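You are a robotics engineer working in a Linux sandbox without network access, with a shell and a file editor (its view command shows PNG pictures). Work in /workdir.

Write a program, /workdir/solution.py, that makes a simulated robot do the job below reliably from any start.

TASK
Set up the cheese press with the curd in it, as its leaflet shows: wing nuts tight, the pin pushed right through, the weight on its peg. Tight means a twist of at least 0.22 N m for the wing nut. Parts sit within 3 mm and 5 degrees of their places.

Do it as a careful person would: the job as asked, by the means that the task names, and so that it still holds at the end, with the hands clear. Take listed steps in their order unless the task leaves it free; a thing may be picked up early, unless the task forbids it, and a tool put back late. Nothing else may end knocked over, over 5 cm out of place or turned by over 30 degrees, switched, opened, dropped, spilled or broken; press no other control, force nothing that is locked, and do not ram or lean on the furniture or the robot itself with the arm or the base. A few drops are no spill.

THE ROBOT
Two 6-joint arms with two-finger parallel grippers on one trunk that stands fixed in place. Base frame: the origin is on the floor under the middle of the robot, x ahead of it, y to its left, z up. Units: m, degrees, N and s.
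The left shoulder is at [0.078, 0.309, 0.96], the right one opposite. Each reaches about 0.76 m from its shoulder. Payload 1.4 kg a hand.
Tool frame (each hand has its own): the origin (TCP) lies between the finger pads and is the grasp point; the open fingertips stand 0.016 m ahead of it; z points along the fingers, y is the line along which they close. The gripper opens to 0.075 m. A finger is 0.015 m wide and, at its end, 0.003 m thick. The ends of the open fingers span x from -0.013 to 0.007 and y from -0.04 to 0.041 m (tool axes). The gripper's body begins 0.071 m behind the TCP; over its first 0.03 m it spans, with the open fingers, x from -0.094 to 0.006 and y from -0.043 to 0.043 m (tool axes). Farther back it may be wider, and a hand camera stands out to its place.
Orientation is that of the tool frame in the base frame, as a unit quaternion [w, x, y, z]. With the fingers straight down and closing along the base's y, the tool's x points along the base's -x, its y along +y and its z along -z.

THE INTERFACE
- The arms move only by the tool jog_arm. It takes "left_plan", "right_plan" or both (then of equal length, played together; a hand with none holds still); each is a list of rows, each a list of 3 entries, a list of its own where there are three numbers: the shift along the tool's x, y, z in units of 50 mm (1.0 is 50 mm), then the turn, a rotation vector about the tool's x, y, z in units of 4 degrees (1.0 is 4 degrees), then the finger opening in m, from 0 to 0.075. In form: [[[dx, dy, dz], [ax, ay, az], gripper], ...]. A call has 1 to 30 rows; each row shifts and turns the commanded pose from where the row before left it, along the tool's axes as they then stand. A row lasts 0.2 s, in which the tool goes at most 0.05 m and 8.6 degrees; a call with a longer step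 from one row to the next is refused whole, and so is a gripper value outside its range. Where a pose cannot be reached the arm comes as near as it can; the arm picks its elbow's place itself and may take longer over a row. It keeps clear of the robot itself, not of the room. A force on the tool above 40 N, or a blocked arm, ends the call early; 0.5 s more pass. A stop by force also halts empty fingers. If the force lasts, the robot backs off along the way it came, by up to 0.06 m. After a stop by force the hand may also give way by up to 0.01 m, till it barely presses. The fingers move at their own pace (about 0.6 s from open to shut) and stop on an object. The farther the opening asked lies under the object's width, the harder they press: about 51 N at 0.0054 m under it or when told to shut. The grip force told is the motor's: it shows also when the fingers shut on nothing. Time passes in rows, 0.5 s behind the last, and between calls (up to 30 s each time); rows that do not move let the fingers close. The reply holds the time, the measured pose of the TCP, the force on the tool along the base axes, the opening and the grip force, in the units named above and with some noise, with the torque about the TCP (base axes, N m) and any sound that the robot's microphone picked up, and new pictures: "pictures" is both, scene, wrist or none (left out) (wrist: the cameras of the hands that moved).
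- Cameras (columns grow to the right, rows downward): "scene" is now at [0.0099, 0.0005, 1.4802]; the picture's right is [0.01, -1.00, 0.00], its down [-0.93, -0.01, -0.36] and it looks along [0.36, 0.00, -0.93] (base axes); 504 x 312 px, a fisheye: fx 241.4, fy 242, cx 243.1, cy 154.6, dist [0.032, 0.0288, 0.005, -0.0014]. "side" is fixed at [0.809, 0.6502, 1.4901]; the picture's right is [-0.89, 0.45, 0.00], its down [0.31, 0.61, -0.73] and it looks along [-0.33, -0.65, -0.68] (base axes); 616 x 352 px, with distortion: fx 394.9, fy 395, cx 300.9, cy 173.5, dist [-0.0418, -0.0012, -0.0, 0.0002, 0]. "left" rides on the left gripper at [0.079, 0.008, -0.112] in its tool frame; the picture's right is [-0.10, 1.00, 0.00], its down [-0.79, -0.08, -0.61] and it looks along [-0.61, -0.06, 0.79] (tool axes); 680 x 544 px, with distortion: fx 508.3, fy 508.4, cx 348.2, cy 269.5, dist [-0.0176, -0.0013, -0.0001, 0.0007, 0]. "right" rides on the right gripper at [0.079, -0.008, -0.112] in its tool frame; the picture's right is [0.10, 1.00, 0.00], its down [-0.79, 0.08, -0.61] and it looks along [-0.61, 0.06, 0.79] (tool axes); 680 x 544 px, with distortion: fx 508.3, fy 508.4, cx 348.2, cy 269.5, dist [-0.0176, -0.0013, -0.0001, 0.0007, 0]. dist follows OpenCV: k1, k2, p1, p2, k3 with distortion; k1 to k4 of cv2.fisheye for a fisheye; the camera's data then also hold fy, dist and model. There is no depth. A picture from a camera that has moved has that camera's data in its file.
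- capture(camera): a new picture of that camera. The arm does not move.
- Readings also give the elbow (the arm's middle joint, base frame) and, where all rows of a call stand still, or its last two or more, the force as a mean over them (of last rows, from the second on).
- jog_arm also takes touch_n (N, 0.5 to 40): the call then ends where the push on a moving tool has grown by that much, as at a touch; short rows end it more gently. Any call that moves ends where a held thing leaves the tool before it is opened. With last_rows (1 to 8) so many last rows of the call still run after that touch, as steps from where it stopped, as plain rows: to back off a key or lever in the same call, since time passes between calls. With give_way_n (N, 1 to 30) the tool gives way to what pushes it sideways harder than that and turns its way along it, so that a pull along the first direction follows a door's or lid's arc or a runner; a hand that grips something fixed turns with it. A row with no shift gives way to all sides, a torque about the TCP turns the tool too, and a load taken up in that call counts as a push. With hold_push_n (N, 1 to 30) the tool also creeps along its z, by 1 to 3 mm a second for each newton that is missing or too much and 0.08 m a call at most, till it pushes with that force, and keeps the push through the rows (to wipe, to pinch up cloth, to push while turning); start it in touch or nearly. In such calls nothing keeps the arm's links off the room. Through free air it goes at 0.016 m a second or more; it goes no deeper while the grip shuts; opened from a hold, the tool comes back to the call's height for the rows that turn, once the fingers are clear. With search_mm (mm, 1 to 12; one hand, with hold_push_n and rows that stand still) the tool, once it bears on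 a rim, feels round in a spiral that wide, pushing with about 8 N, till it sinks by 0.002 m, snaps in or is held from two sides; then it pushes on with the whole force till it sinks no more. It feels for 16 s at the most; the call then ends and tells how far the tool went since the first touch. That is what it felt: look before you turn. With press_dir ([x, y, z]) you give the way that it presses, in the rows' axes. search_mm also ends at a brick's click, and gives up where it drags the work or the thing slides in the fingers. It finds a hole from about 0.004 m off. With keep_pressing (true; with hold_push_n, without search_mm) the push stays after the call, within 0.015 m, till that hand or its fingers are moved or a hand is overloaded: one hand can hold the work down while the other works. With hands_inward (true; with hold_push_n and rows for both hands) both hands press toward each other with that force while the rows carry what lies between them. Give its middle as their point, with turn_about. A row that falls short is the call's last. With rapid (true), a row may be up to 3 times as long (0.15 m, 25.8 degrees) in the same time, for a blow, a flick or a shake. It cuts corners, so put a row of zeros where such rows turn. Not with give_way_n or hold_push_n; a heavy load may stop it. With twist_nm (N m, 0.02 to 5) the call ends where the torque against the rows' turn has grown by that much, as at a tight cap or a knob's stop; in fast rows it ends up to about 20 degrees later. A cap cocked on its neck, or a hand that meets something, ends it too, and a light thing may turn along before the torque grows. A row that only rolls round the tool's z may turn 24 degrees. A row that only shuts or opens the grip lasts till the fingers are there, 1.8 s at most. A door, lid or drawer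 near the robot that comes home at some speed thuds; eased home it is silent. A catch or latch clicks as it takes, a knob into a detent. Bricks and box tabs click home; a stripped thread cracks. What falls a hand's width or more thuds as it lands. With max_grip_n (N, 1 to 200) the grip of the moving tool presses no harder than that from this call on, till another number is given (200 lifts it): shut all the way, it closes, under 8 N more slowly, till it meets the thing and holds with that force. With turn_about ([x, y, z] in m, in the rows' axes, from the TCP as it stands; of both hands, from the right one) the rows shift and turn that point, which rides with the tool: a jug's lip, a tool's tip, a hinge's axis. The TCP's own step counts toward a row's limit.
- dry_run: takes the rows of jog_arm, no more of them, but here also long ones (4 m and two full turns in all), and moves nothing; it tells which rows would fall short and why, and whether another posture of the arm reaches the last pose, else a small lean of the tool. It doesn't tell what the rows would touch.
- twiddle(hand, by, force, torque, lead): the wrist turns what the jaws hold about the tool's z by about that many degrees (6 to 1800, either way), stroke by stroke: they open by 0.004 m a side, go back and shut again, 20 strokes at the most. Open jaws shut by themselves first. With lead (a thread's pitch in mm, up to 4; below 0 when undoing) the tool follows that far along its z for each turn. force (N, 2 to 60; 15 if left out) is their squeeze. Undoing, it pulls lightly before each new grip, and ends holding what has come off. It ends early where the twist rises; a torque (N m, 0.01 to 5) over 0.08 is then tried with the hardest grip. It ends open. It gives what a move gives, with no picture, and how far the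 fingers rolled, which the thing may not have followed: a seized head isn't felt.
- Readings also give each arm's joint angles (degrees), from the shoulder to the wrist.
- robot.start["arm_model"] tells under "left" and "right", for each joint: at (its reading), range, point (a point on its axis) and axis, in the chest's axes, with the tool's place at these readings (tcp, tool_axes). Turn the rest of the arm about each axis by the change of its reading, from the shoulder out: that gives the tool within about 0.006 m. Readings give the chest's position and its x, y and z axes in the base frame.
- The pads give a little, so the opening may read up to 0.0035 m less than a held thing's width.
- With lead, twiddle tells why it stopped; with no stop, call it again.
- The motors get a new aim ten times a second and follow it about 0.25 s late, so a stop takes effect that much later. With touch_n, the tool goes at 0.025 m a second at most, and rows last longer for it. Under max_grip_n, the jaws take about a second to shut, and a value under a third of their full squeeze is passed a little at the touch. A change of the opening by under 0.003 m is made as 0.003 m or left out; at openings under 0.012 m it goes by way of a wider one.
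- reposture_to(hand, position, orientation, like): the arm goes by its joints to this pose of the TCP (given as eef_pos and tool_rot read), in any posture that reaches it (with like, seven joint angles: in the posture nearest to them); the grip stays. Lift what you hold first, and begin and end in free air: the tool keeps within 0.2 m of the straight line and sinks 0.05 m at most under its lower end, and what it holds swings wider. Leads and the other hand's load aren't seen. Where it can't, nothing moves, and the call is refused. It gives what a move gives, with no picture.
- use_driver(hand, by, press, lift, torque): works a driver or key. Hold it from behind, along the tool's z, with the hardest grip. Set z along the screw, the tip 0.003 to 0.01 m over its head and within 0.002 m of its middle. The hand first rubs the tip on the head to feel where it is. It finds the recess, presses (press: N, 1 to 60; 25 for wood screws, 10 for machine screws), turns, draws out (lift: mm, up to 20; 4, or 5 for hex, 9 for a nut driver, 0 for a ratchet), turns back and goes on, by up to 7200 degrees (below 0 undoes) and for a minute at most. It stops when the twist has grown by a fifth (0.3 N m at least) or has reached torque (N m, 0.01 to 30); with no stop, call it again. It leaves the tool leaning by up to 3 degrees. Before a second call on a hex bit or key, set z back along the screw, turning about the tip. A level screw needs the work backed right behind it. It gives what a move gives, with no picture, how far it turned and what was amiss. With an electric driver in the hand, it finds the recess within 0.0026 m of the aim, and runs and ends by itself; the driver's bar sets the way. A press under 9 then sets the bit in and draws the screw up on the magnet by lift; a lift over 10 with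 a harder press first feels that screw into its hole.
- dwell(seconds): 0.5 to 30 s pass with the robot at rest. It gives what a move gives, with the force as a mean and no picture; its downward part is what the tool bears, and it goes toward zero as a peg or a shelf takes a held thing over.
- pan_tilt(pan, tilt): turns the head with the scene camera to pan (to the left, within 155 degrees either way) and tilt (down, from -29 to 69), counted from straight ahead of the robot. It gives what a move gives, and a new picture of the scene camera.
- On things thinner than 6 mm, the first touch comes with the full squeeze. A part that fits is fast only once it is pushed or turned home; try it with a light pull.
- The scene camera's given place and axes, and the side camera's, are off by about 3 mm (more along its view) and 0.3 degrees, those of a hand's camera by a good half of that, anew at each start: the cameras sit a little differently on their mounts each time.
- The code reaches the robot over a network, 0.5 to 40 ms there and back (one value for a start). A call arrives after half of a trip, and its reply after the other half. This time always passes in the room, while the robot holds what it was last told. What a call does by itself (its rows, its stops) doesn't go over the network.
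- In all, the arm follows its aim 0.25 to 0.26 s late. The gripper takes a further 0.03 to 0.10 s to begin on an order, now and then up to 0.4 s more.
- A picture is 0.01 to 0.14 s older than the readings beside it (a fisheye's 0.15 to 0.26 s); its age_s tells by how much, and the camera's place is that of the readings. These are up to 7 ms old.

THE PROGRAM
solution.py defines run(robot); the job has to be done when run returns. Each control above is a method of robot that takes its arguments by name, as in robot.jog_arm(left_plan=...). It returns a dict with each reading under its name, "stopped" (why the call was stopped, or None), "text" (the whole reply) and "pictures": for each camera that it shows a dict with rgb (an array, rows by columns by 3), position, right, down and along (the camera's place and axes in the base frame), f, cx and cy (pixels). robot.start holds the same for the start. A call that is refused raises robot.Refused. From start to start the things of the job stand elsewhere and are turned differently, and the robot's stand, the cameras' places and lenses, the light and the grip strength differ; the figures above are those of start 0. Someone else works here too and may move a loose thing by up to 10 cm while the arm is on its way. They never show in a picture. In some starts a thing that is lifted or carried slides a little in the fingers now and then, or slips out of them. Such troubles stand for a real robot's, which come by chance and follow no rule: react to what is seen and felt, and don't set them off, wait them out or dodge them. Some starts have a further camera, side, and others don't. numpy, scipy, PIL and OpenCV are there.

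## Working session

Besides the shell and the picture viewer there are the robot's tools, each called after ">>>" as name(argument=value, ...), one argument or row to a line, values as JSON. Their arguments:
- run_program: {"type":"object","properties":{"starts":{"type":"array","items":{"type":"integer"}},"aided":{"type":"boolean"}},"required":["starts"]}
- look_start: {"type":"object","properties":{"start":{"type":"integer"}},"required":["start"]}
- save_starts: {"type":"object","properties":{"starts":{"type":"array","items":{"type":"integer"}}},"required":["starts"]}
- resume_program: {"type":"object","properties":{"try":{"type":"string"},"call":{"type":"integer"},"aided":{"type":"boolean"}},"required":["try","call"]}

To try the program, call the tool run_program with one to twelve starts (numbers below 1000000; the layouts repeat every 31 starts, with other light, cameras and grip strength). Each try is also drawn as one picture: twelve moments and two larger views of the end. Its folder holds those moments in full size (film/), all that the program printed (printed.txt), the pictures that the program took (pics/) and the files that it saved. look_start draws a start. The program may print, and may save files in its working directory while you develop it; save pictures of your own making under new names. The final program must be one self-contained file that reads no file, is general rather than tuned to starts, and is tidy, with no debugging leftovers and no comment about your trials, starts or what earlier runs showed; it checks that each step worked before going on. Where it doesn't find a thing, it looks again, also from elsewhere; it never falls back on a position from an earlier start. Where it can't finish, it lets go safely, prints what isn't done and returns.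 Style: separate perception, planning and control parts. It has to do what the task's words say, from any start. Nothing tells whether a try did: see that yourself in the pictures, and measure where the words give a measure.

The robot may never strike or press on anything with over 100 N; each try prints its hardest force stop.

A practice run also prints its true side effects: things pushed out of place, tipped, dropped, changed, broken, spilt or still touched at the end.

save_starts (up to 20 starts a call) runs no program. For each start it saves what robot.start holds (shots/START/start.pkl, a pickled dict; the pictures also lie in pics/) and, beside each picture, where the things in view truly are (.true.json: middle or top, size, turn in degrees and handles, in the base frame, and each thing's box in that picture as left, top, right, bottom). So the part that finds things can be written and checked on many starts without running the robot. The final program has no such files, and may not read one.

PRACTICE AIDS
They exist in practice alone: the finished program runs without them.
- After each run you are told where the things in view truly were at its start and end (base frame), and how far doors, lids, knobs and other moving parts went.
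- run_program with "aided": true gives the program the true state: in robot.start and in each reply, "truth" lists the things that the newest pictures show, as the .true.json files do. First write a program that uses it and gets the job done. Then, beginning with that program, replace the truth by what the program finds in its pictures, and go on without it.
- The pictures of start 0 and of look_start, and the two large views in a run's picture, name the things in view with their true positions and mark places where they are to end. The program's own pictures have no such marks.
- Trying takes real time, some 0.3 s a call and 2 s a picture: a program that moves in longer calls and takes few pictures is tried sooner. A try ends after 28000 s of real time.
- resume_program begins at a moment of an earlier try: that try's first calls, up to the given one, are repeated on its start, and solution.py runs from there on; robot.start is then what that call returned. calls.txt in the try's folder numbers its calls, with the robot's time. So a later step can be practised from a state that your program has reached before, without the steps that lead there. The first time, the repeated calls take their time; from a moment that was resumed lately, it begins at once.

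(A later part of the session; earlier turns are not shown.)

View /workdir/tmp/a.png

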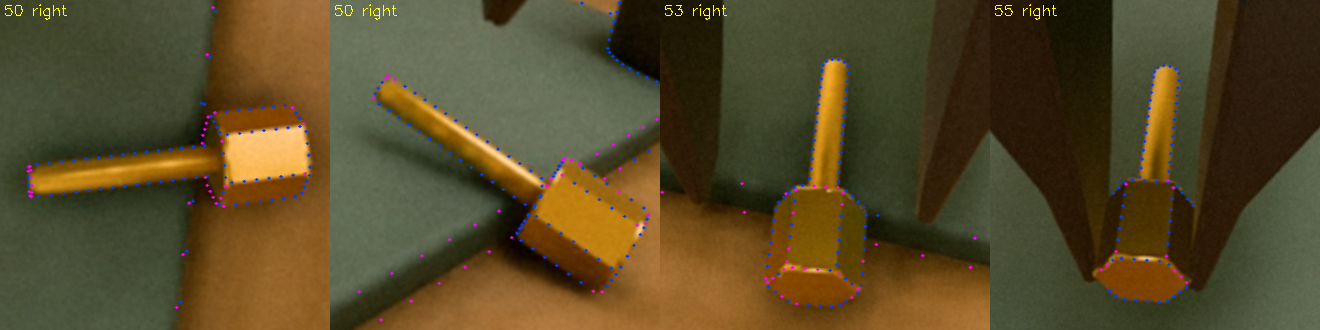

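```bash
cd /workdir && export OMP_NUM_THREADS=1 OPENBLAS_NUM_THREADS=1; python - <<'E'
import sys; sys.path.insert(0,'dev')
from ed import *
sub('10','''                       "brass"), Tube(6, -37, 0, "brass")], step=2.5),''','''                       "brass", 0.6), Tube(6, -37, 0, "brass", soft=1)], step=2.5),''')
cut('70','    def scrub(self','    def wind(','''    def scrub(self, arm, tool, focus, way, push=2.5):
        """Rubs a part round on the rim that it has met, so that it slips into the fit."""
        self.send(arm, arm.scrub_rows(arm.reaching(tool), arm.heading, carry(tool, focus), way, push,
                                      np.linspace(0.9, 1.3, 12)))

''')
sub('80','self.rig.scrub(arm, stroke, docking.tool(inside))','self.rig.scrub(arm, docking.tool(inside), stroke.focus, stroke.way)')
E
cat > dev/x_pin.py <<'E'
def run(robot):
    job, label, extra = begin(robot); H = job.hands; rig = job.rig; sc = job.scene
    d, arm = extra['d'], H.arms[extra['hand']]; helper = H.arms[other_than(arm.hand)]; pin = d.thing
    lever, base, bridge = (sc.all(k)[0] for k in ('lever', 'base', 'bridge'))
    def state():
        L = inverse(bridge.pose()) @ lever.pose(rig.postures())
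        say('   peg', carry(L, np.array([97, 0, 11]) * MM) / MM - [165, 0, 50.4], rotation_vector(L) / DEG, 'base', base.pose()[:2, 3] / MM, rotation_vector(base.pose())[2:] / DEG,
            'head', carry(inverse(bridge.pose()) @ d.thing.pose(rig.postures()), np.array([0, 0, 10]) * MM) / MM - [-35, -25.5, 50.4])
    try:
        if label == 'pinhover':
            H.enter(arm, d)
            pin.assume(pin.local(), spread_of(0.3, 0.2), arm.hand, pin.pivot)
            rig.grip(arm, 0, 6); lift = H.measure(d)[0]; state()
            rig.sway(arm, d.tool(lift), d.tool(0.029)); lift = H.measure(d)[0]; state()
            rest = shift(X * lever.local()[0, 3] - X * 0.068) @ turn(Y * 2.75 * DEG, np.array([9, 0, 39]) * MM) @ job.seats[10].pose
            lever.assume(rest, spread_of([2, 0.5, 0.1], [0.3, 0.03, 1]), bridge, np.array([-103, 0, 11]) * MM)
            pinch = PINCHES['lever'][6]
            sp = H.space(helper, close=sc.press(), later=arm.chain.solve(np.array([d.tool(0)])))
            c = pick_costs(sp, lever.pose()[None], pinch.takes, pinch.opening)[:, 0]; i = np.argmin(c); say('take', i, c[i])
            take = Take(c[i], helper.hand, pinch, pinch.takes[i], pinch.holds[i])
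            H.reach_for(helper, lever, take); state()
            tool = helper.tool(); rig.grip(helper, 0, 25); take.attach(lever, tool, helper.gap); lever.error.spread = spread_of(0.6, 0.2)
            sc.follow([rig.look(helper.hand)], [lever]); state()
            checkpoint('grip', d=d, hand=arm.hand)
        def level(x): return bridge.pose() @ job.seats[10].pose @ shift(X * x - Z * MM) @ turn(-Y * 1.2 * DEG, lever.pivot) @ inverse(lever.local())
        tip = carry(pin.local(), d.seat.foci[0]); lift = d.errors(rig.postures())[0]
        for x in np.array([0, 0.8, -0.8, 0, 1.6, -1.6]) * MM:
            rig.sway(helper, helper.tool(), level(x)); state()
            while True:
                last = lift
                rig.scrub(arm, d.tool(lift), tip, -d.way()); lift = H.measure(d)[0]; state()
                if lift > last - 0.002: break
                rig.sway(arm, d.tool(lift), d.tool(max(lift - 0.008, -0.003)), 0.004); lift = H.measure(d)[0]; state()
            rig.sway(arm, d.tool(lift), d.tool(lift))
            if lift < 0.002: break
        checkpoint('pin2', d=d, hand=arm.hand)
    except Trouble as e:
        say('TROUBLE', e, job.rig.reading.get('text', '')[:150])
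E
sed -i "/^trace(Rig, 'sway'/d" dev/harness.py
./build.sh dev/harness.py dev/x_pin.py && python dev/dry.py -v /workdir/runs/034_start2/ck_2132.9_pinhover.pkl | grep -v lift | tail -4 | cut -c1-160
```

```text
2186    peg [ 0.1 -0.4 -0.2] [-0.1 -1.5 -0. ] base [374.1  76. ] [6.6] head [  0.1 -27.3  -0.3]
2186    peg [ 0.1 -0.4 -0.2] [-0.1 -1.5 -0. ] base [374.1  76. ] [6.6] head [  0.1 -27.3  -0.3]
2188 == CK pin2
--- 2: t 2188 cpu 0 done 11
```

>>> resume_program(
  try="034_start2",
  call=1183,
)

```text
start 2: the program ran to its end; ended at 2219 s after 54 calls; force stops 0; side effects: press lever is still touched; press pin is still touched; picture: runs/037_start2/film.png
truly, at the start (base frame, m): cheese press base middle [0.475, 0.031, 0.817], turned 2.0 degrees; whey dish middle [0.524, 0.464, 0.758], turned 95.0 degrees; cheese mould middle [0.442, 0.224, 0.776], turned -3.0 degrees; cheese curd middle [0.389, 0.327, 0.77], turned -45.0 degrees; round follower middle [0.28, 0.191, 0.763], turned -31.0 degrees; press pillar middle [0.369, 0.4, 0.796], turned -106.0 degrees; press pillar middle [0.279, 0.333, 0.796], turned -66.0 degrees; press bridge middle [0.536, -0.339, 0.78], turned 92.0 degrees; press plunger middle [0.597, 0.189, 0.769], turned 9.0 degrees; press lever middle [0.605, -0.324, 0.769], turned 79.0 degrees; pivot pin middle [0.316, -0.29, 0.754], turned -75.0 degrees; iron weight middle [0.326, -0.423, 0.764], turned 152.0 degrees; wing nut middle [0.457, -0.232, 0.759], turned 20.0 degrees; wing nut middle [0.445, -0.376, 0.759], turned -7.0 degrees; curd board middle [0.431, 0.321, 0.753], turned -87.0 degrees; lever board middle [0.472, -0.322, 0.745], turned -88.0 degrees
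truly, at the end (base frame, m): cheese press base middle [0.37, 0.077, 0.818], turned 6.0 degrees; whey dish middle [0.336, 0.074, 0.777], turned 42.0 degrees; cheese mould middle [0.335, 0.075, 0.798], turned -45.0 degrees; round follower middle [0.336, 0.076, 0.828], turned -41.0 degrees; press pillar middle [0.423, 0.083, 0.815], turned -144.0 degrees; press pillar middle [0.248, 0.062, 0.813], turned -132.0 degrees; press bridge middle [0.334, 0.074, 0.89], turned 6.0 degrees; press plunger middle [0.334, 0.074, 0.87], turned 30.0 degrees; press lever middle [0.398, 0.081, 0.919], turned 6.0 degrees; pivot pin middle [0.304, 0.031, 0.908], turned 7.0 degrees; iron weight middle [0.326, -0.423, 0.764], turned 152.0 degrees; wing nut middle [0.247, 0.065, 0.884], turned 136.0 degrees; wing nut middle [0.422, 0.084, 0.885], turned -108.0 degrees; curd board middle [0.431, 0.321, 0.753], turned -87.0 degrees; separator leaflet middle [0.824, 0.285, 0.873], turned -90.0 degrees; lever board middle [0.472, -0.322, 0.745], turned -88.0 degrees
ead [  0.  -34.   -0.9]
2149 take 4 5.396403018921183
2156   v5 lever fit 0.74 moved [-0.3  0.7 -1.6]
2158     stroke 28 miss [-0.2  2.1 -1.6]
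2158   v6 lever fit 0.76 moved [0.3 0.1 0.6]
2161     stroke 0 miss [-0.1 -0.9  0.4]
2161   v7 lever fit 0.71 moved [-0.1 -1.8 -0.3]
2161   reach True miss [-1.5  0.6 -0.4]
2161    peg [ 0.  -0.6 -7.5] [-0.   2.8 -0.2] base [371.2  79.5] [6.4] head [  0.1 -33.7   2.1]
2163   grip left gap 6.4 force 49.8
2163   v8 lever fit 0.75 moved [-0.   1.5  0.4]
2163    peg [-0.1  0.4 -7.2] [-0.3  2.7 -0.1] base [371.2  79.5] [6.4] head [  0.1 -33.7   2.1]
2164 == CK grip call 1206 cpu 5
2168    peg [-2.6 -1.5 -0.1] [-0.8 -0.3 -0.1] base [371.2  79.5] [6.4] head [  0.1 -33.7   2.1]
2171     scrub
2171   v9 pin fit 0.00/0.52 lift 33.1/37 aside 7.6 tilt 0.9 inhand [0.6 0.  0.4][-0.1 -0.  -0.2]
2171    peg [-2.4 -1.4 -1.6] [-0.3  0.3 -0.1] base [371.3  79.2] [6.7] head [  1.6 -33.1  -6.6]
2176    peg [-0.2 -1.6  2. ] [-0.6 -0.6  0. ] base [371.3  79.2] [6.7] head [  1.9 -34.1  -6.6]
2179     scrub
2179   v10 pin fit 0.00/0.50 lift 32.6/37 aside 7.6 tilt 0.5 inhand [-0.1 -0.1 -0.1][-0.  -0.  -0.3]
2179    peg [-0.3 -2.9  2.6] [ 0.6 -0.9 -0.2] base [371.2  78.6] [6.7] head [  1.2 -32.5  -7.8]
2185    peg [-2.7 -2.   0.5] [-0.6 -0.5 -0.1] base [371.2  78.6] [6.7] head [  1.1 -33.9  -3.7]
2188     scrub
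2188   v11 pin fit 0.00/0.56 lift 34.2/37 aside 4.1 tilt 0.8 inhand [ 0.5 -0.1  0.4][-0.1 -0.  -0.4]
2188    peg [-3.2 -3.2  0.4] [ 0.1 -0.4 -0.1] base [371.4  79.4] [6.6] head [  0.9 -34.2  -4.6]
2194    peg [-3.  -1.8  0.2] [-0.5 -0.2  0.2] base [371.4  79.4] [6.6] head [  1.1 -35.2  -2.7]
2197     scrub
2197   v12 pin fit 0.00/0.54 lift 33.6/37 aside 2.9 tilt 0.4 inhand [ 0.3 -0.2  0.2][-0.1 -0.1 -0.3]
2197    peg [-3.1 -1.8  0.1] [-0.5 -0.3  0.2] base [371.5  79.5] [6.7] head [  0.4 -33.6  -3.1]
2203    peg [-0.4 -2.   1.6] [-0.4 -0.6  0.2] base [371.5  79.5] [6.7] head [  0.1 -34.5  -3.6]
2206     scrub
2206   v13 pin fit 0.00/0.58 lift 33.8/37 aside 3.5 tilt 0.3 inhand [ 0.4 -0.3  0.3][-0.1 -0.1 -0.4]
2206    peg [-0.4 -2.5  1.7] [-0.5 -0.6  0.1] base [371.2  79.6] [6.7] head [  0.2 -33.8  -3.7]
2212    peg [-3.2 -1.7  0.9] [-0.5 -0.4  0.1] base [371.2  79.6] [6.7] head [  0.7 -34.7  -5.3]
2215     scrub
2215   v14 pin fit 0.00/0.51 lift 33.8/37 aside 5.3 tilt 0.2 inhand [ 0.5 -0.3  0.4][-0.1 -0.  -0.4]
2215    peg [-3.3 -1.8  0.5] [-0.5 -0.3  0.2] base [371.3  79.9] [6.7] head [  0.6 -33.8  -5.3]
2219 == CK pin2 call 1237 cpu 9
```

```bash
cd /workdir && export OMP_NUM_THREADS=1 OPENBLAS_NUM_THREADS=1; head -14 runs/037_start2/printed.txt | cut -c1-150; cat > tmp/z.py <<'E'
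import sys; sys.path[:0]=['/workdir/dev']
from hv import *
ims=[]
for n in (2,3,4,9,10,11,12,13,14):
    sc,views,free,seen,_=get('037',n); v=views[1]; p=v.postures['right']; br=sc.all('bridge')[0]
    print(n,'read tcp',p.limb.reckoned.tool(p.read)[:3,3]/MM,'q',(p.read/DEG).round(2),'err',(p.error.value/DEG).round(2)*10,'bridge',br.error.value[:3]/MM,br.error.value[3:]/DEG)
    if n in (4,9): ims+= [viz.overlay(v,seen,sc.things,None,None,640,label=str(n),dots=1)]
viz.sheet(ims,2)
job,l,e=undump(glob.glob('/workdir/runs/037_start2/ck_*pin2.pkl')[0]); print(job.rig.arms['right'].friction.value.T/DEG*10)
E
python tmp/z.py
```

```text
resume /workdir/runs/034_start2/ck_2132.9_pinhover.pkl 2132.9 off 0.2 mm
2135     stroke 12 miss [-5.3  3.3  2.7]
2135   v1 pin fit 0.42/0.62 lift 44.3/37 aside 5.5 tilt 2.5 inhand [ 2.2  0.6 -2.3][-0.4  0.6  0.7]
2138     stroke 8 miss [-0.   0.3  1.1]
2138   v2 pin fit 0.47/0.60 lift 43.9/37 aside 1.0 tilt 0.6 inhand [ 2.3  0.5 -2.5][-0.2  0.5  0.6]
2141     stroke 0 miss [0.  0.7 0.1]
2144     scrub
2145   grip right gap 17.6 force 8.3
2145   v3 pin fit 0.36/0.61 lift 34.0/37 aside 5.0 tilt 2.8 inhand [ 0.1 -0.  -0. ][ 0.   0.  -0.1]
2145    peg [ 0.2 -2.3 -9.2] [-0.1  3.1 -0.6] base [372.1  79.8] [6.6] head [  4.5 -33.9  -0.1]
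2149   v4 pin fit 0.34/0.58 lift 34.0/37 aside 1.2 tilt 0.4 inhand [ 0.1 -0.  -0.3][ 0.  -0.  -0.1]
2149    peg [ 0.1 -0.7 -8.1] [ 0.6  2.7 -0.3] base [371.2  79.5] [6.4] head [  0.  -34.   -0.9]
2149 take 4 5.396403018921183
2156   v5 lever fit 0.74 moved [-0.3  0.7 -1.6]
2 read tcp [321.03  -5.31 925.5 ] q [ 58.41  26.54  86.25  59.25 103.12 -44.79] err [-1.1  0.6  0.4  0.6  2.9 -0. ] bridge [-0.25 -0.98  0.41] [ 0.11 -0.11 -0.1 ]
3 read tcp [321.93   8.09 926.2 ] q [ 59.39  28.41  83.38  59.48 103.54 -43.63] err [-0.4  0.4  0.2 -0.1  0.3  1.8] bridge [-1.31 -1.36 -0.01] [-1.29 -0.41 -0.17]
4 read tcp [317.53   8.99 927.3 ] q [ 60.75  30.71  80.23  63.29 105.73 -42.44] err [-2.1  0.2  0.  -1.2 -3.1  3.5] bridge [-0.89  0.23  0.88] [-1.15 -0.3  -0.04]
9 read tcp [318.13  11.09 918.6 ] q [ 60.51  30.16  82.79  59.83 104.9  -42.42] err [-1.5  0.2  0.2 -0.4  1.1  1.1] bridge [-0.97  1.42 -0.02] [ 0.65 -0.46 -0.22]
10 read tcp [318.03  11.19 918.4 ] q [ 60.55  29.86  83.31  59.28 104.96 -42.43] err [-1.5  0.3  0.2  0.6  1.1  0.5] bridge [-0.99  1.68  0.06] [-0.65 -0.26 -0.01]
11 read tcp [317.63  11.09 922.4 ] q [ 60.56  30.08  82.03  60.8  104.89 -42.35] err [-1.6  0.5  0.3  0.   0.5  0.5] bridge [-1.14  1.88 -0.42] [-1.21 -0.36 -0.04]
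12 read tcp [317.53  10.89 924.4 ] q [ 60.65  30.48  81.05  61.93 105.17 -42.2 ] err [-1.7  0.5  0.2 -0.5 -1.   0.8] bridge [-1.14  1.72 -0.07] [-1.18 -0.29 -0.04]
13 read tcp [317.03  11.09 923.9 ] q [ 60.77  30.51  81.15  61.85 105.3  -42.08] err [-1.9  0.5  0.2 -0.3 -1.1  0.7] bridge [-1.09  1.69 -0.11] [-1.16 -0.24 -0.  ]
14 read tcp [317.23  11.29 922.2 ] q [ 60.78  30.87  81.    61.88 105.38 -42.04] err [-1.7  0.5  0.1 -1.1 -0.9  1.1] bridge [-0.99  1.67 -0.25] [-1.14 -0.32 -0.05]
[[ -7.51   6.2  -17.56   7.5   -1.    -1.35]
 [  1.57  10.49  14.43   8.45   7.28   7.06]]
```

View /workdir/tmp/a.png

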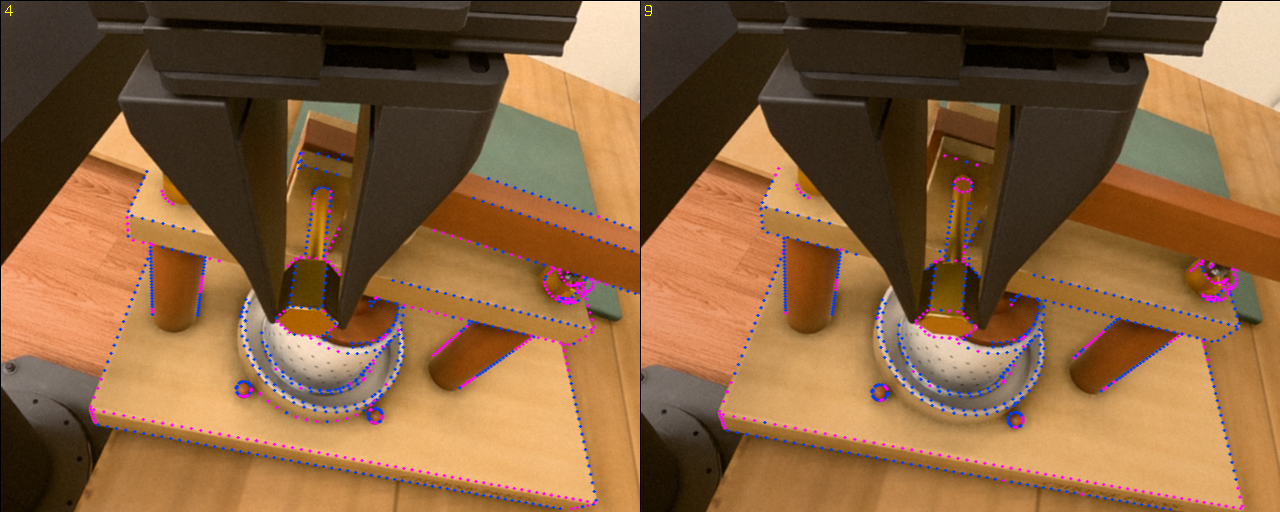

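```bash
cd /workdir && cat dev/x_ctl2.py | head -50; echo ------; cat dev/x_ctl3.py | head -30; for r in 020 021 022 023; do echo == $r; head -c 900 runs/${r}_start2/printed.txt; ls runs/${r}_start2 | grep -v '^v' | tr '\n' ' '; done
```

```text
def run(robot):
    job, label, extra = begin(robot); H = job.hands; rig = job.rig; robot = rig.robot; sc = job.scene
    rng = np.random.default_rng(1); log = []; _S['log'] = False
    base = sc.all('base')[0]
    for hand, spot, yaw in (('left', (0.0, 0.05, 0.09), -30), ('right', (0.0, -0.07, 0.10), 50)):
        arm = H.arms[hand]; H.park(H.arms[other_than(hand)]); arm.opening = WIDE_OPEN
        T0 = pose_of(tool_axes(yaw * DEG, 10 * DEG), carry(base.pose(), np.array(spot)) + Z * 0.04)
        q0 = arm.reaching(T0); H.move(arm, q0); rig.settle(arm, T0); rig.settle(arm, T0)
        print(hand, q0 / DEG, arm.lead / DEG * 10, arm.droop / DEG * 10)
        r0 = arm.posture.read.copy(); L = arm.lead.copy(); D = arm.ROCK; dr = arm.droop.copy()
        def rec(name, target):
            arm.heading = np.zeros(6); arm.note(rig.reading); arm.posture.error.value = np.zeros(6); arm.posture.error.spread = arm.posture.error.spread * 2
            v = rig.look(hand); sc.follow([v], [])
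            log.append((hand, name, target, arm.posture.read.copy(), arm.tool().copy(), arm.posture.error.value.copy(), arm.chain.tool(target + arm.limb.bend(target, np.zeros(6)))))
        def play(cmds):
            rows = []
            for c, n in cmds: rows += arm.rows_to(c, n) if c is not None else arm.still(n)
            rig.send(arm, rows)
        def dither(c, sizes): return sum([[(c + (-1) ** b * s * D * L, 1), (None, 1)] for b, s in enumerate(sizes)], []) + [(c, 1)]
        def sweep(c, back, n): return [(c - D * (L + back * DEG), 1), (None, 2), (c + D * L, n), (None, 2), (c, 1)]
        S = dict(A=lambda c: dither(c, np.linspace(2, 0.5, 10)), B=lambda c: sweep(c, 1.0, 2), C=lambda c: sweep(c, 1.0, 8),
                 D=lambda c: sweep(c, 0.5, 1), E=lambda c: dither(c, [1.6, 1.6, 1.3, 1.3]), F=lambda c: dither(c, np.linspace(1.5, 0.7, 14)))
        for name, f in S.items():
            for i in range(7):
                target = r0 + rng.uniform(-0.3, 0.3, 6) * DEG
                play(f(target + dr)); rec(name, target)
        down = arm.reaching(shift(-Z * 0.008) @ T0) - q0; sg = np.sign(down) * (np.abs(down) > 0.05 * DEG); print('down', down / DEG * 10)
        M = np.abs(sg)
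        for name in 'GHI':
            for i in range(5):
                target = r0 + rng.uniform(-0.3, 0.3, 6) * DEG; c = target + dr
                if name == 'I':
                    W = np.where(sg == 0, D, sg)
                    play([(c - W * (L + 1.0 * DEG), 1), (None, 2), (c + W * L, 2), (None, 2)])
                else: play(S['A'](c))
                rec(name + '0', target)
                for k in (1, 2):
                    if name == 'H': play(sum([[(c + down * (k - 1 + (b + 1) / 4) + (-1) ** b * 1.2 * D * L * M, 1), (None, 1)] for b in range(4)], []) + [(c + down * k, 1)])
                    else: play([(c + down * (k - 1) + sg * L, 1), (c + down * k + sg * L, 2), (None, 2)])
                    rec(name + str(k), target + down * k)
        pickle.dump(log, open('ctl.pkl', 'wb'))
------
def backoff(arm, tool, way, h, least, rng):
    q = arm.reaching(tool); S = arm.chain.screws(q); J = np.vstack([S[:3] + np.cross(S[3:].T, tool[:3, 3]).T, S[3:]])
    r = rng.uniform(-1, 1, (3000, 3)) * 4 * DEG
    d = np.linalg.solve(J, np.c_[np.tile(way * h, (len(r), 1)), r].T).T
    cost = np.sum(np.maximum(1 - np.abs(d) / least, 0) ** 2, 1) + 0.02 * np.sum((d / least) ** 2, 1) / 6
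    return d[np.argmin(cost)]
def run(robot):
    job, label, extra = begin(robot); H = job.hands; rig = job.rig; robot = rig.robot; sc = job.scene
    rng = np.random.default_rng(1); log = []
    spots = [('left', (0.47, 0.46, 0.90), 60, 10), ('left', (0.33, 0.15, 0.93), -20, 0), ('left', (0.58, 0.25, 0.92), 0, 35), ('left', (0.30, 0.35, 0.90), -60, 10),
             ('right', (0.40, -0.12, 0.93), 80, 5), ('right', (0.55, -0.35, 0.90), -30, 25), ('right', (0.33, -0.40, 0.88), 20, 0), ('right', (0.32, 0.02, 0.97), 0, 15)]
    H.park()
    for n, (hand, spot, yaw, pitch) in enumerate(spots):
        arm = H.arms[hand]; H.park(H.arms[other_than(hand)]); arm.opening = WIDE_OPEN
        T0 = pose_of(tool_axes(yaw * DEG, pitch * DEG), spot)
        try: q0 = arm.reaching(T0); H.move(arm, q0)
        except Trouble as e: print(n, e); continue
        r0 = q0 - arm.limb.offsets.value; L = np.array([0.42, 1.35, 1.15, 1.0, 0.85, 0.9]) * DEG
        for name, m1, m2, m4, h, rows in (('a', .45, .8, .8, .008, 2), ('b', .55, 1.2, 1, .012, 2), ('c', .55, 1.2, 1, .012, 1), ('d', .55, 1.2, 1, .012, 4), ('e', .7, 1.8, 1.4, .02, 3), ('f', .7, 1.8, 1.4, .02, 1)):
            d = backoff(arm, T0, -Z, h, np.array([m1, m2, m2, m4, m4, m4]) * DEG, np.random.default_rng(0)); W = np.sign(d)
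            for i in range(6):
                c = r0 + rng.uniform(-0.3, 0.3, 6) * DEG
                rig.send(arm, arm.rows_to(c - d - W * L) + arm.still(1) + arm.rows_to(c - d + W * L) + arm.rows_to(c + W * L, rows) + arm.still(1))
                log.append((n, name, d, arm.posture.read - c, (arm.reckoned.tool(arm.posture.read) - arm.reckoned.tool(c))[:3, 3], rig.reading['t']))
        pickle.dump(log, open('ctl.pkl', 'wb'))
== 020
resume /workdir/runs/015_start2/ck_151.3_base.pkl 151.3 off 0.4 mm
left [ 31.1  20.2 105.2  44.9  89.9   1.2] [ 3.6 11.7  9.8  9.2  9.2  9.4] [ 0.4 -4.8 -1.3  1.2 -1.1  1. ]
down [  0.1   6.6  10.5 -17.1   0.    0.1]
right [43.2 46.  62.1 62.1 87.9 -6.5] [ 2.2 10.8  9.8  8.3  8.8  8.7] [-1.8 -2.8 -4.2  1.2  0.5 -0.1]
down [  0.2   2.   14.7 -16.7   0.    0.2]
calls.txt ctl.pkl film.png printed.txt solution.py == 021
resume /workdir/runs/015_start2/ck_151.3_base.pkl 151.3 off 0.4 mm
Traceback (most recent call last):
  File "solution.py", line 2347, in run
    job, label, extra = begin(robot)
                        ~~~~~^^^^^^^
  File "solution.py", line 2318, in begin
    job.rig.calls = min((abs(float(c[1]) - t), int(c[0])) for c in map(str.split, open(os.path.dirname(path) + '/calls.txt')) if c[3] == 'dwell')[1]
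                    ~~~^^^^^^^^^^^^^^^^^^^^^^^^^^^^^^^^^^^^^^^^^^^^^^^^^^^^^^^^^^^^^^^^^^^^^^^^^^^^^^^^^^^^^^^^^^^^^^^^^^^^^^^^^^^^^^^^^^^^^^^^^^
  File "solution.py", line 2318, in <genexpr>
    job.rig.calls = min((abs(float(c[1]) - t), int(c[0])) for c in map(str.split, opcalls.txt film.png printed.txt solution.py == 022
resume /workdir/runs/015_start2/ck_151.3_base.pkl 151.3 off 0.4 mm
157   v1 dish fit 0.77/0.72 moved [-0.  -0.  -0.1]
157 inspect dish True at [524.2 468.  757.9] yaw 0.5 tilt 10.1
157 plan dish left pinch 0 cost 2.7 tilt 10
164   v2 dish fit 0.77 moved [-0.4  0.3  0.1]
166   v3 dish fit 0.72 moved [ 0.3  0.1 -0.3]
168   v4 dish fit 0.73 moved [-0.4 -0.2  0.5]
171   v5 dish fit 0.74 moved [ 0.1  0.2 -0.2]
173   v6 dish fit 0.70 moved [ 0.   0.1 -0.3]
177   v7 dish fit 0.74 moved [ 0.  -0.2  0.4]
179   v8 dish fit 0.68 moved [ 0.   0.2 -0.3]
181 TROUBLE the fingers do not get round the dish t: 181.0
left_eef_pos: [0.4716, 0.4653, 0.8082]
left_tool_rot: [0.039, 0.777, -0.626, 0.061]
left_wrist_force: [-0.1, -0.6, -3.2]
left_mean force: [0.
calls.txt film.png printed.txt solution.py == 023
resume /workdir/runs/015_start2/ck_151.3_base.pkl 151.3 off 0.4 mm
calls.txt ctl.pkl film.png printed.txt solution.py 
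```

```bash
cd /workdir && export OMP_NUM_THREADS=1 OPENBLAS_NUM_THREADS=1; cat > dev/x_ctl4.py <<'E'
def run(robot):
    job, label, extra = begin(robot); H = job.hands; rig = job.rig; d, arm = extra['d'], H.arms[extra['hand']]; log = []
    rig.advance(arm, d.way() * 0.04 + Z * 0.02)
    c0 = arm.posture.read.copy(); W = np.array([-0.5, 1, -1, 1, 1, 1]) * DEG
    def go(name, *cs):
        rig.send(arm, sum([arm.rows_to(c0 + c * W) for c in cs], [])); log.append((name, cs, (arm.posture.read - c0) / W))
    go('s', -3, -3)
    for c in np.r_[np.arange(-1.6, 3.01, 0.2), np.arange(1.6, -3.01, -0.2)]: go('s', c)
    for a in np.arange(1, 3.3, 0.25): go('p', -1 + a, -1)
    for a in np.arange(1, 3.3, 0.25): go('q', 0 - a, 0)
    for c in (1, -1, 0.5, 0):
        go('d', *[c + (-1) ** k * a for k, a in enumerate(np.linspace(3, 0.8, 14))], c)
    pickle.dump(log, open('ctl.pkl', 'wb'))
E
./build.sh dev/harness.py dev/x_ctl4.py && python dev/dry.py /workdir/runs/034_start2/ck_2132.9_pinhover.pkl
```

```text
--- 2: t 2206 cpu 0 done 11
```

>>> resume_program(
  try="034_start2",
  call=1183,
)

```text
start 2: the program ran to its end; ended at 2211 s after 74 calls; force stops 0; side effects: press pin is still touched; picture: runs/038_start2/film.png
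truly, at the start (base frame, m): cheese press base middle [0.475, 0.031, 0.817], turned 2.0 degrees; whey dish middle [0.524, 0.464, 0.758], turned 95.0 degrees; cheese mould middle [0.442, 0.224, 0.776], turned -3.0 degrees; cheese curd middle [0.389, 0.327, 0.77], turned -45.0 degrees; round follower middle [0.28, 0.191, 0.763], turned -31.0 degrees; press pillar middle [0.369, 0.4, 0.796], turned -106.0 degrees; press pillar middle [0.279, 0.333, 0.796], turned -66.0 degrees; press bridge middle [0.536, -0.339, 0.78], turned 92.0 degrees; press plunger middle [0.597, 0.189, 0.769], turned 9.0 degrees; press lever middle [0.605, -0.324, 0.769], turned 79.0 degrees; pivot pin middle [0.316, -0.29, 0.754], turned -75.0 degrees; iron weight middle [0.326, -0.423, 0.764], turned 152.0 degrees; wing nut middle [0.457, -0.232, 0.759], turned 20.0 degrees; wing nut middle [0.445, -0.376, 0.759], turned -7.0 degrees; curd board middle [0.431, 0.321, 0.753], turned -87.0 degrees; lever board middle [0.472, -0.322, 0.745], turned -88.0 degrees
truly, at the end (base frame, m): cheese press base middle [0.372, 0.074, 0.817], turned 7.0 degrees; whey dish middle [0.337, 0.072, 0.777], turned 42.0 degrees; cheese mould middle [0.337, 0.073, 0.798], turned -45.0 degrees; cheese curd middle [0.334, 0.074, 0.795], turned -117.0 degrees; round follower middle [0.338, 0.073, 0.828], turned -40.0 degrees; press pillar middle [0.424, 0.081, 0.814], turned -144.0 degrees; press pillar middle [0.249, 0.06, 0.814], turned -132.0 degrees; press bridge middle [0.336, 0.069, 0.89], turned 7.0 degrees; press plunger middle [0.337, 0.07, 0.87], turned 32.0 degrees; press lever middle [0.405, 0.076, 0.915], turned 6.0 degrees; pivot pin middle [0.294, -0.027, 0.925], turned 9.0 degrees; iron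 weight middle [0.326, -0.423, 0.764], turned 152.0 degrees; wing nut middle [0.25, 0.06, 0.885], turned 136.0 degrees; wing nut middle [0.424, 0.08, 0.885], turned -108.0 degrees; curd board middle [0.431, 0.321, 0.753], turned -87.0 degrees; lever board middle [0.472, -0.322, 0.745], turned -88.0 degrees
resume /workdir/runs/034_start2/ck_2132.9_pinhover.pkl 2132.9 off 0.2 mm
```

```bash
cd /workdir && python - <<'E'
import pickle,numpy as np
log=pickle.load(open('runs/038_start2/ctl.pkl','rb'))
for n in 'spqd':
    L=[l for l in log if l[0]==n]
    print(n,'c ',' '.join('%d'%round(10*l[1][0 if n in 'pq' else -1]) for l in L))
    for j in range(5): print(' j%d'%(j+1),' '.join('%d'%round(10*l[2][j]) for l in L))
E
```

```text
s c  -30 -16 -14 -12 -10 -8 -6 -4 -2 0 2 4 6 8 10 12 14 16 18 20 22 24 26 28 30 16 14 12 10 8 6 4 2 0 -2 -4 -6 -8 -10 -12 -14 -16 -18 -20 -22 -24 -26 -28 -30
 j1 -46 -40 -39 -38 -38 -34 -35 -28 -29 -26 -27 -22 -22 -16 -15 -12 -10 -10 -8 -6 -5 -5 0 3 4 0 -1 0 -1 -1 -6 -7 -8 -12 -12 -17 -17 -21 -22 -23 -23 -24 -27 -31 -33 -37 -38 -38 -42
 j2 -19 -18 -19 -18 -17 -18 -18 -17 -14 -12 -10 -9 -9 -9 -5 -4 0 0 1 5 6 8 9 13 15 14 14 14 15 13 13 14 13 10 7 5 6 2 1 -5 -5 -8 -9 -11 -15 -16 -18 -20 -20
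 j3 -37 -35 -36 -36 -35 -37 -34 -33 -26 -24 -24 -24 -24 -25 -20 -20 -16 -14 -15 -8 -8 -8 -7 -2 -2 -3 -3 -3 -2 -7 -6 -5 -7 -12 -14 -15 -13 -15 -16 -24 -23 -27 -28 -29 -35 -36 -36 -37 -38
 j4 -28 -27 -26 -25 -23 -22 -20 -18 -14 -11 -10 -10 -10 -11 -6 -5 -1 1 1 5 8 8 9 12 13 12 12 11 10 3 4 4 3 -2 -4 -6 -5 -5 -8 -14 -15 -17 -18 -19 -24 -27 -28 -28 -29
 j5 -21 -20 -20 -19 -16 -16 -12 -11 -10 -8 -5 -6 -1 0 1 2 4 9 10 11 15 17 17 18 23 23 22 17 16 15 15 10 10 8 6 6 2 1 -1 -3 -9 -10 -11 -11 -13 -14 -17 -21 -21
p c  0 2 5 8 10 12 15 18 20 22
 j1 -33 -28 -28 -26 -26 -27 -24 -25 -20 -21
 j2 -18 -19 -19 -17 -14 -9 -10 -9 -9 -8
 j3 -35 -36 -34 -33 -27 -23 -23 -22 -21 -21
 j4 -22 -20 -18 -16 -13 -9 -9 -7 -6 -8
 j5 -12 -10 -9 -8 -6 -4 -4 -1 -3 -2
q c  -10 -12 -15 -18 -20 -22 -25 -28 -30 -32
 j1 -18 -17 -17 -17 -19 -20 -21 -23 -23 -24
 j2 -8 -8 -8 -8 -8 -9 -9 -8 -10 -13
 j3 -20 -20 -20 -20 -21 -22 -25 -25 -27 -30
 j4 -8 -8 -8 -9 -10 -12 -15 -15 -15 -17
 j5 -2 -2 -3 -3 -4 -5 -7 -7 -8 -10
d c  10 -10 5 0
 j1 -8 -28 -15 -19
 j2 6 -14 1 -4
 j3 -8 -30 -13 -20
 j4 4 -16 0 -9
 j5 9 -9 6 0
```

```bash
cd /workdir && export OMP_NUM_THREADS=1 OPENBLAS_NUM_THREADS=1; cat > dev/x_ctl4.py <<'E'
def run(robot):
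    job, label, extra = begin(robot); H = job.hands; rig = job.rig; d, arm = extra['d'], H.arms[extra['hand']]; log = []; rng = np.random.default_rng(0)
    rig.advance(arm, d.way() * 0.04 + Z * 0.03)
    L = np.array([0.42, 1.2, 1.1, 0.8, 0.75, 0.8]) * DEG
    def beats(sizes, W): return [(-1) ** k * a * L * W for k, a in enumerate(sizes)]
    A, B = np.array([1, 1, -1, 1, 1, 1]), np.array([1, 1, 1, -1, -1, 1])
    S = dict(a=beats(np.linspace(3, .8, 14), A), b=beats(np.linspace(3, .8, 14), B), c=beats(np.linspace(3, 1, 8), A), d=beats(np.linspace(2.2, .8, 14), A), e=beats(np.linspace(4, 1, 14), A), f=beats(np.linspace(3, 1, 26), A))
    for arm in (arm, H.arms['left']):
        c0 = arm.posture.read.copy()
        def trial(name):
            c = c0 + rng.uniform(-.5, .5, 6) * DEG
            rig.send(arm, sum([arm.rows_to(c + b) for b in S[name] + [0]], []))
            return np.r_[(arm.reckoned.tool(arm.posture.read) - arm.reckoned.tool(c))[:3, 3] / MM, rotation_vector(arm.reckoned.tool(arm.posture.read) @ inverse(arm.reckoned.tool(c))) / DEG * 10]
        for name in S:
            t = now(); E = np.array([trial(name) for _ in range(7)]); print(arm.hand, name, '%.1f s' % ((now() - t) / 7), E.mean(0), E.std(0, ddof=1))
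        if not hasattr(robot, 'n'):
            T = arm.reckoned.tool(c0); x, y, z, w = Rotation.from_matrix(T[:3, :3]).as_quat(); t = now()
            rig.note(rig.robot.reposture_to(hand=arm.hand, position=T[:3, 3].tolist(), orientation=[w, x, y, z], like=np.insert(c0 / DEG, 2, 0).tolist()))
            print('reposture %.1f s' % (now() - t), (read_tool(rig.reading, arm.hand) - T)[:3, 3] / MM)
            arm.command, arm.command_pose = c0.copy(), T
            print(np.mean([trial('a') for _ in range(3)], 0))
E
./build.sh dev/harness.py dev/x_ctl4.py && python dev/dry.py /workdir/runs/034_start2/ck_2132.9_pinhover.pkl | tail -1
```

```text
--- 2: t 2492 cpu 1 done 11
```

>>> resume_program(
  try="034_start2",
  call=1183,
)

```text
start 2: the program ran to its end; ended at 2496 s after 92 calls; force stops 0; side effects: press pin is still touched; picture: runs/039_start2/film.png
truly, at the start (base frame, m): cheese press base middle [0.475, 0.031, 0.817], turned 2.0 degrees; whey dish middle [0.524, 0.464, 0.758], turned 95.0 degrees; cheese mould middle [0.442, 0.224, 0.776], turned -3.0 degrees; cheese curd middle [0.389, 0.327, 0.77], turned -45.0 degrees; round follower middle [0.28, 0.191, 0.763], turned -31.0 degrees; press pillar middle [0.369, 0.4, 0.796], turned -106.0 degrees; press pillar middle [0.279, 0.333, 0.796], turned -66.0 degrees; press bridge middle [0.536, -0.339, 0.78], turned 92.0 degrees; press plunger middle [0.597, 0.189, 0.769], turned 9.0 degrees; press lever middle [0.605, -0.324, 0.769], turned 79.0 degrees; pivot pin middle [0.316, -0.29, 0.754], turned -75.0 degrees; iron weight middle [0.326, -0.423, 0.764], turned 152.0 degrees; wing nut middle [0.457, -0.232, 0.759], turned 20.0 degrees; wing nut middle [0.445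, -0.376, 0.759], turned -7.0 degrees; curd board middle [0.431, 0.321, 0.753], turned -87.0 degrees; lever board middle [0.472, -0.322, 0.745], turned -88.0 degrees
truly, at the end (base frame, m): cheese press base middle [0.372, 0.074, 0.817], turned 7.0 degrees; whey dish middle [0.337, 0.072, 0.777], turned 42.0 degrees; cheese mould middle [0.337, 0.073, 0.798], turned -45.0 degrees; cheese curd middle [0.334, 0.074, 0.795], turned -117.0 degrees; round follower middle [0.338, 0.073, 0.828], turned -40.0 degrees; press pillar middle [0.424, 0.081, 0.814], turned -144.0 degrees; press pillar middle [0.249, 0.06, 0.814], turned -132.0 degrees; press bridge middle [0.336, 0.069, 0.89], turned 7.0 degrees; press plunger middle [0.337, 0.07, 0.87], turned 32.0 degrees; press lever middle [0.405, 0.076, 0.915], turned 6.0 degrees; pivot pin middle [0.293, -0.028, 0.935], turned 9.0 degrees; iron weight middle [0.326, -0.423, 0.764], turned 152.0 degrees; wing nut middle [0.25, 0.06, 0.885], turned 136.0 degrees; wing nut middle [0.424, 0.08, 0.885], turned -108.0 degrees; curd board middle [0.431, 0.321, 0.753], turned -87.0 degrees; lever board middle [0.472, -0.322, 0.745], turned -88.0 degrees
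resume /workdir/runs/034_start2/ck_2132.9_pinhover.pkl 2132.9 off 0.2 mm
right a 3.5 s [-7.2 -0.9 -7.7 -9.1  4.4  7.5] [0.5 0.6 0.4 1.5 1.1 0.7]
right b 5.0 s [-7.4 -1.1 -7.8 -9.2  5.7  8.6] [0.4 0.5 0.8 1.9 1.7 0.8]
right c 2.4 s [-7.4 -1.3 -8.3 -9.3  4.3  8.3] [0.6 0.5 0.4 1.  1.6 0.7]
right d 3.6 s [-7.1 -1.4 -7.5 -7.9  4.1  8.4] [0.7 0.8 1.4 2.7 1.8 2. ]
right e 3.8 s [-7.6 -1.7 -6.9 -6.1  3.9  9.4] [0.3 0.3 0.2 0.7 0.5 1. ]
right f 5.9 s [-7.7 -2.  -7.  -7.5  3.9  9.8] [0.4 0.6 0.4 1.  0.8 1.4]
left a 4.0 s [-2.7 -0.2 -3.5  5.1  3.7  2. ] [0.5 0.3 0.5 0.8 0.5 0.7]
left b 5.0 s [-1.9 -0.8 -3.2  5.2  2.7  1.4] [0.4 0.4 1.  0.3 1.3 1.2]
left c 2.5 s [-3.5 -0.2 -1.7  5.8  0.1  2.9] [0.4 0.3 0.6 0.8 0.9 0.8]
left d 3.6 s [-2.5 -0.5 -2.9  4.5  4.4  3.2] [0.8 1.  1.7 3.4 2.5 1.5]
left e 4.8 s [-2.4 -1.  -2.2  4.4  2.2  2. ] [0.5 0.6 0.5 0.6 1.1 1. ]
left f 7.6 s [-3.4 -0.9 -1.2  5.8  1.9  2.1] [0.6 0.5 1.  0.7 1.  0.8]
```

```bash
cd /workdir; ls; wc -l src/* dev/*.py; cat build.sh; ls runs | tail -20
```

```text
__pycache__
build.sh
ck
dev
pics
runs
shots
solution.py
src
start0
tmp
   284 src/00_head.py
   114 src/10_parts.py
    97 src/15_chain.py
   139 src/20_frames.py
   254 src/22_view.py
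   304 src/24_search.py
   160 src/26_scene.py
   164 src/50_space.py
   369 src/52_moves.py
   256 src/70_rig.py
   262 src/80_hands.py
    91 src/90_job.py
    45 dev/dry.py
    14 dev/ed.py
    28 dev/fake.py
   100 dev/harness.py
  2594 dev/hlib.py
    15 dev/hv.py
  2494 dev/lib.py
    18 dev/plot.py
    33 dev/viz.py
     6 dev/x_cache.py
    32 dev/x_ctl.py
    41 dev/x_ctl2.py
    25 dev/x_ctl3.py
    21 dev/x_ctl4.py
    24 dev/x_guard.py
    18 dev/x_lever.py
    32 dev/x_nut.py
    48 dev/x_nut2.py
    38 dev/x_pin.py
    14 dev/x_run.py
    34 dev/x_survey.py
   150 dev/xlib.py
  8318 total
#!/bin/bash
# usage: build.sh [extra files...]  -> solution.py (src + extras); lib.py is src only
cd /workdir; cat src/*.py > dev/lib.py; cat src/*.py dev/harness.py > dev/hlib.py; cat src/*.py "$@" > solution.py; python -m py_compile solution.py
020_start2
021_start2
022_start2
023_start2
024_start2
025_start2
026_start2
027_start2
028_start2
029_start2
030_start2
031_start2
032_start2
033_start2
034_start2
035_start2
036_start2
037_start2
038_start2
039_start2
```

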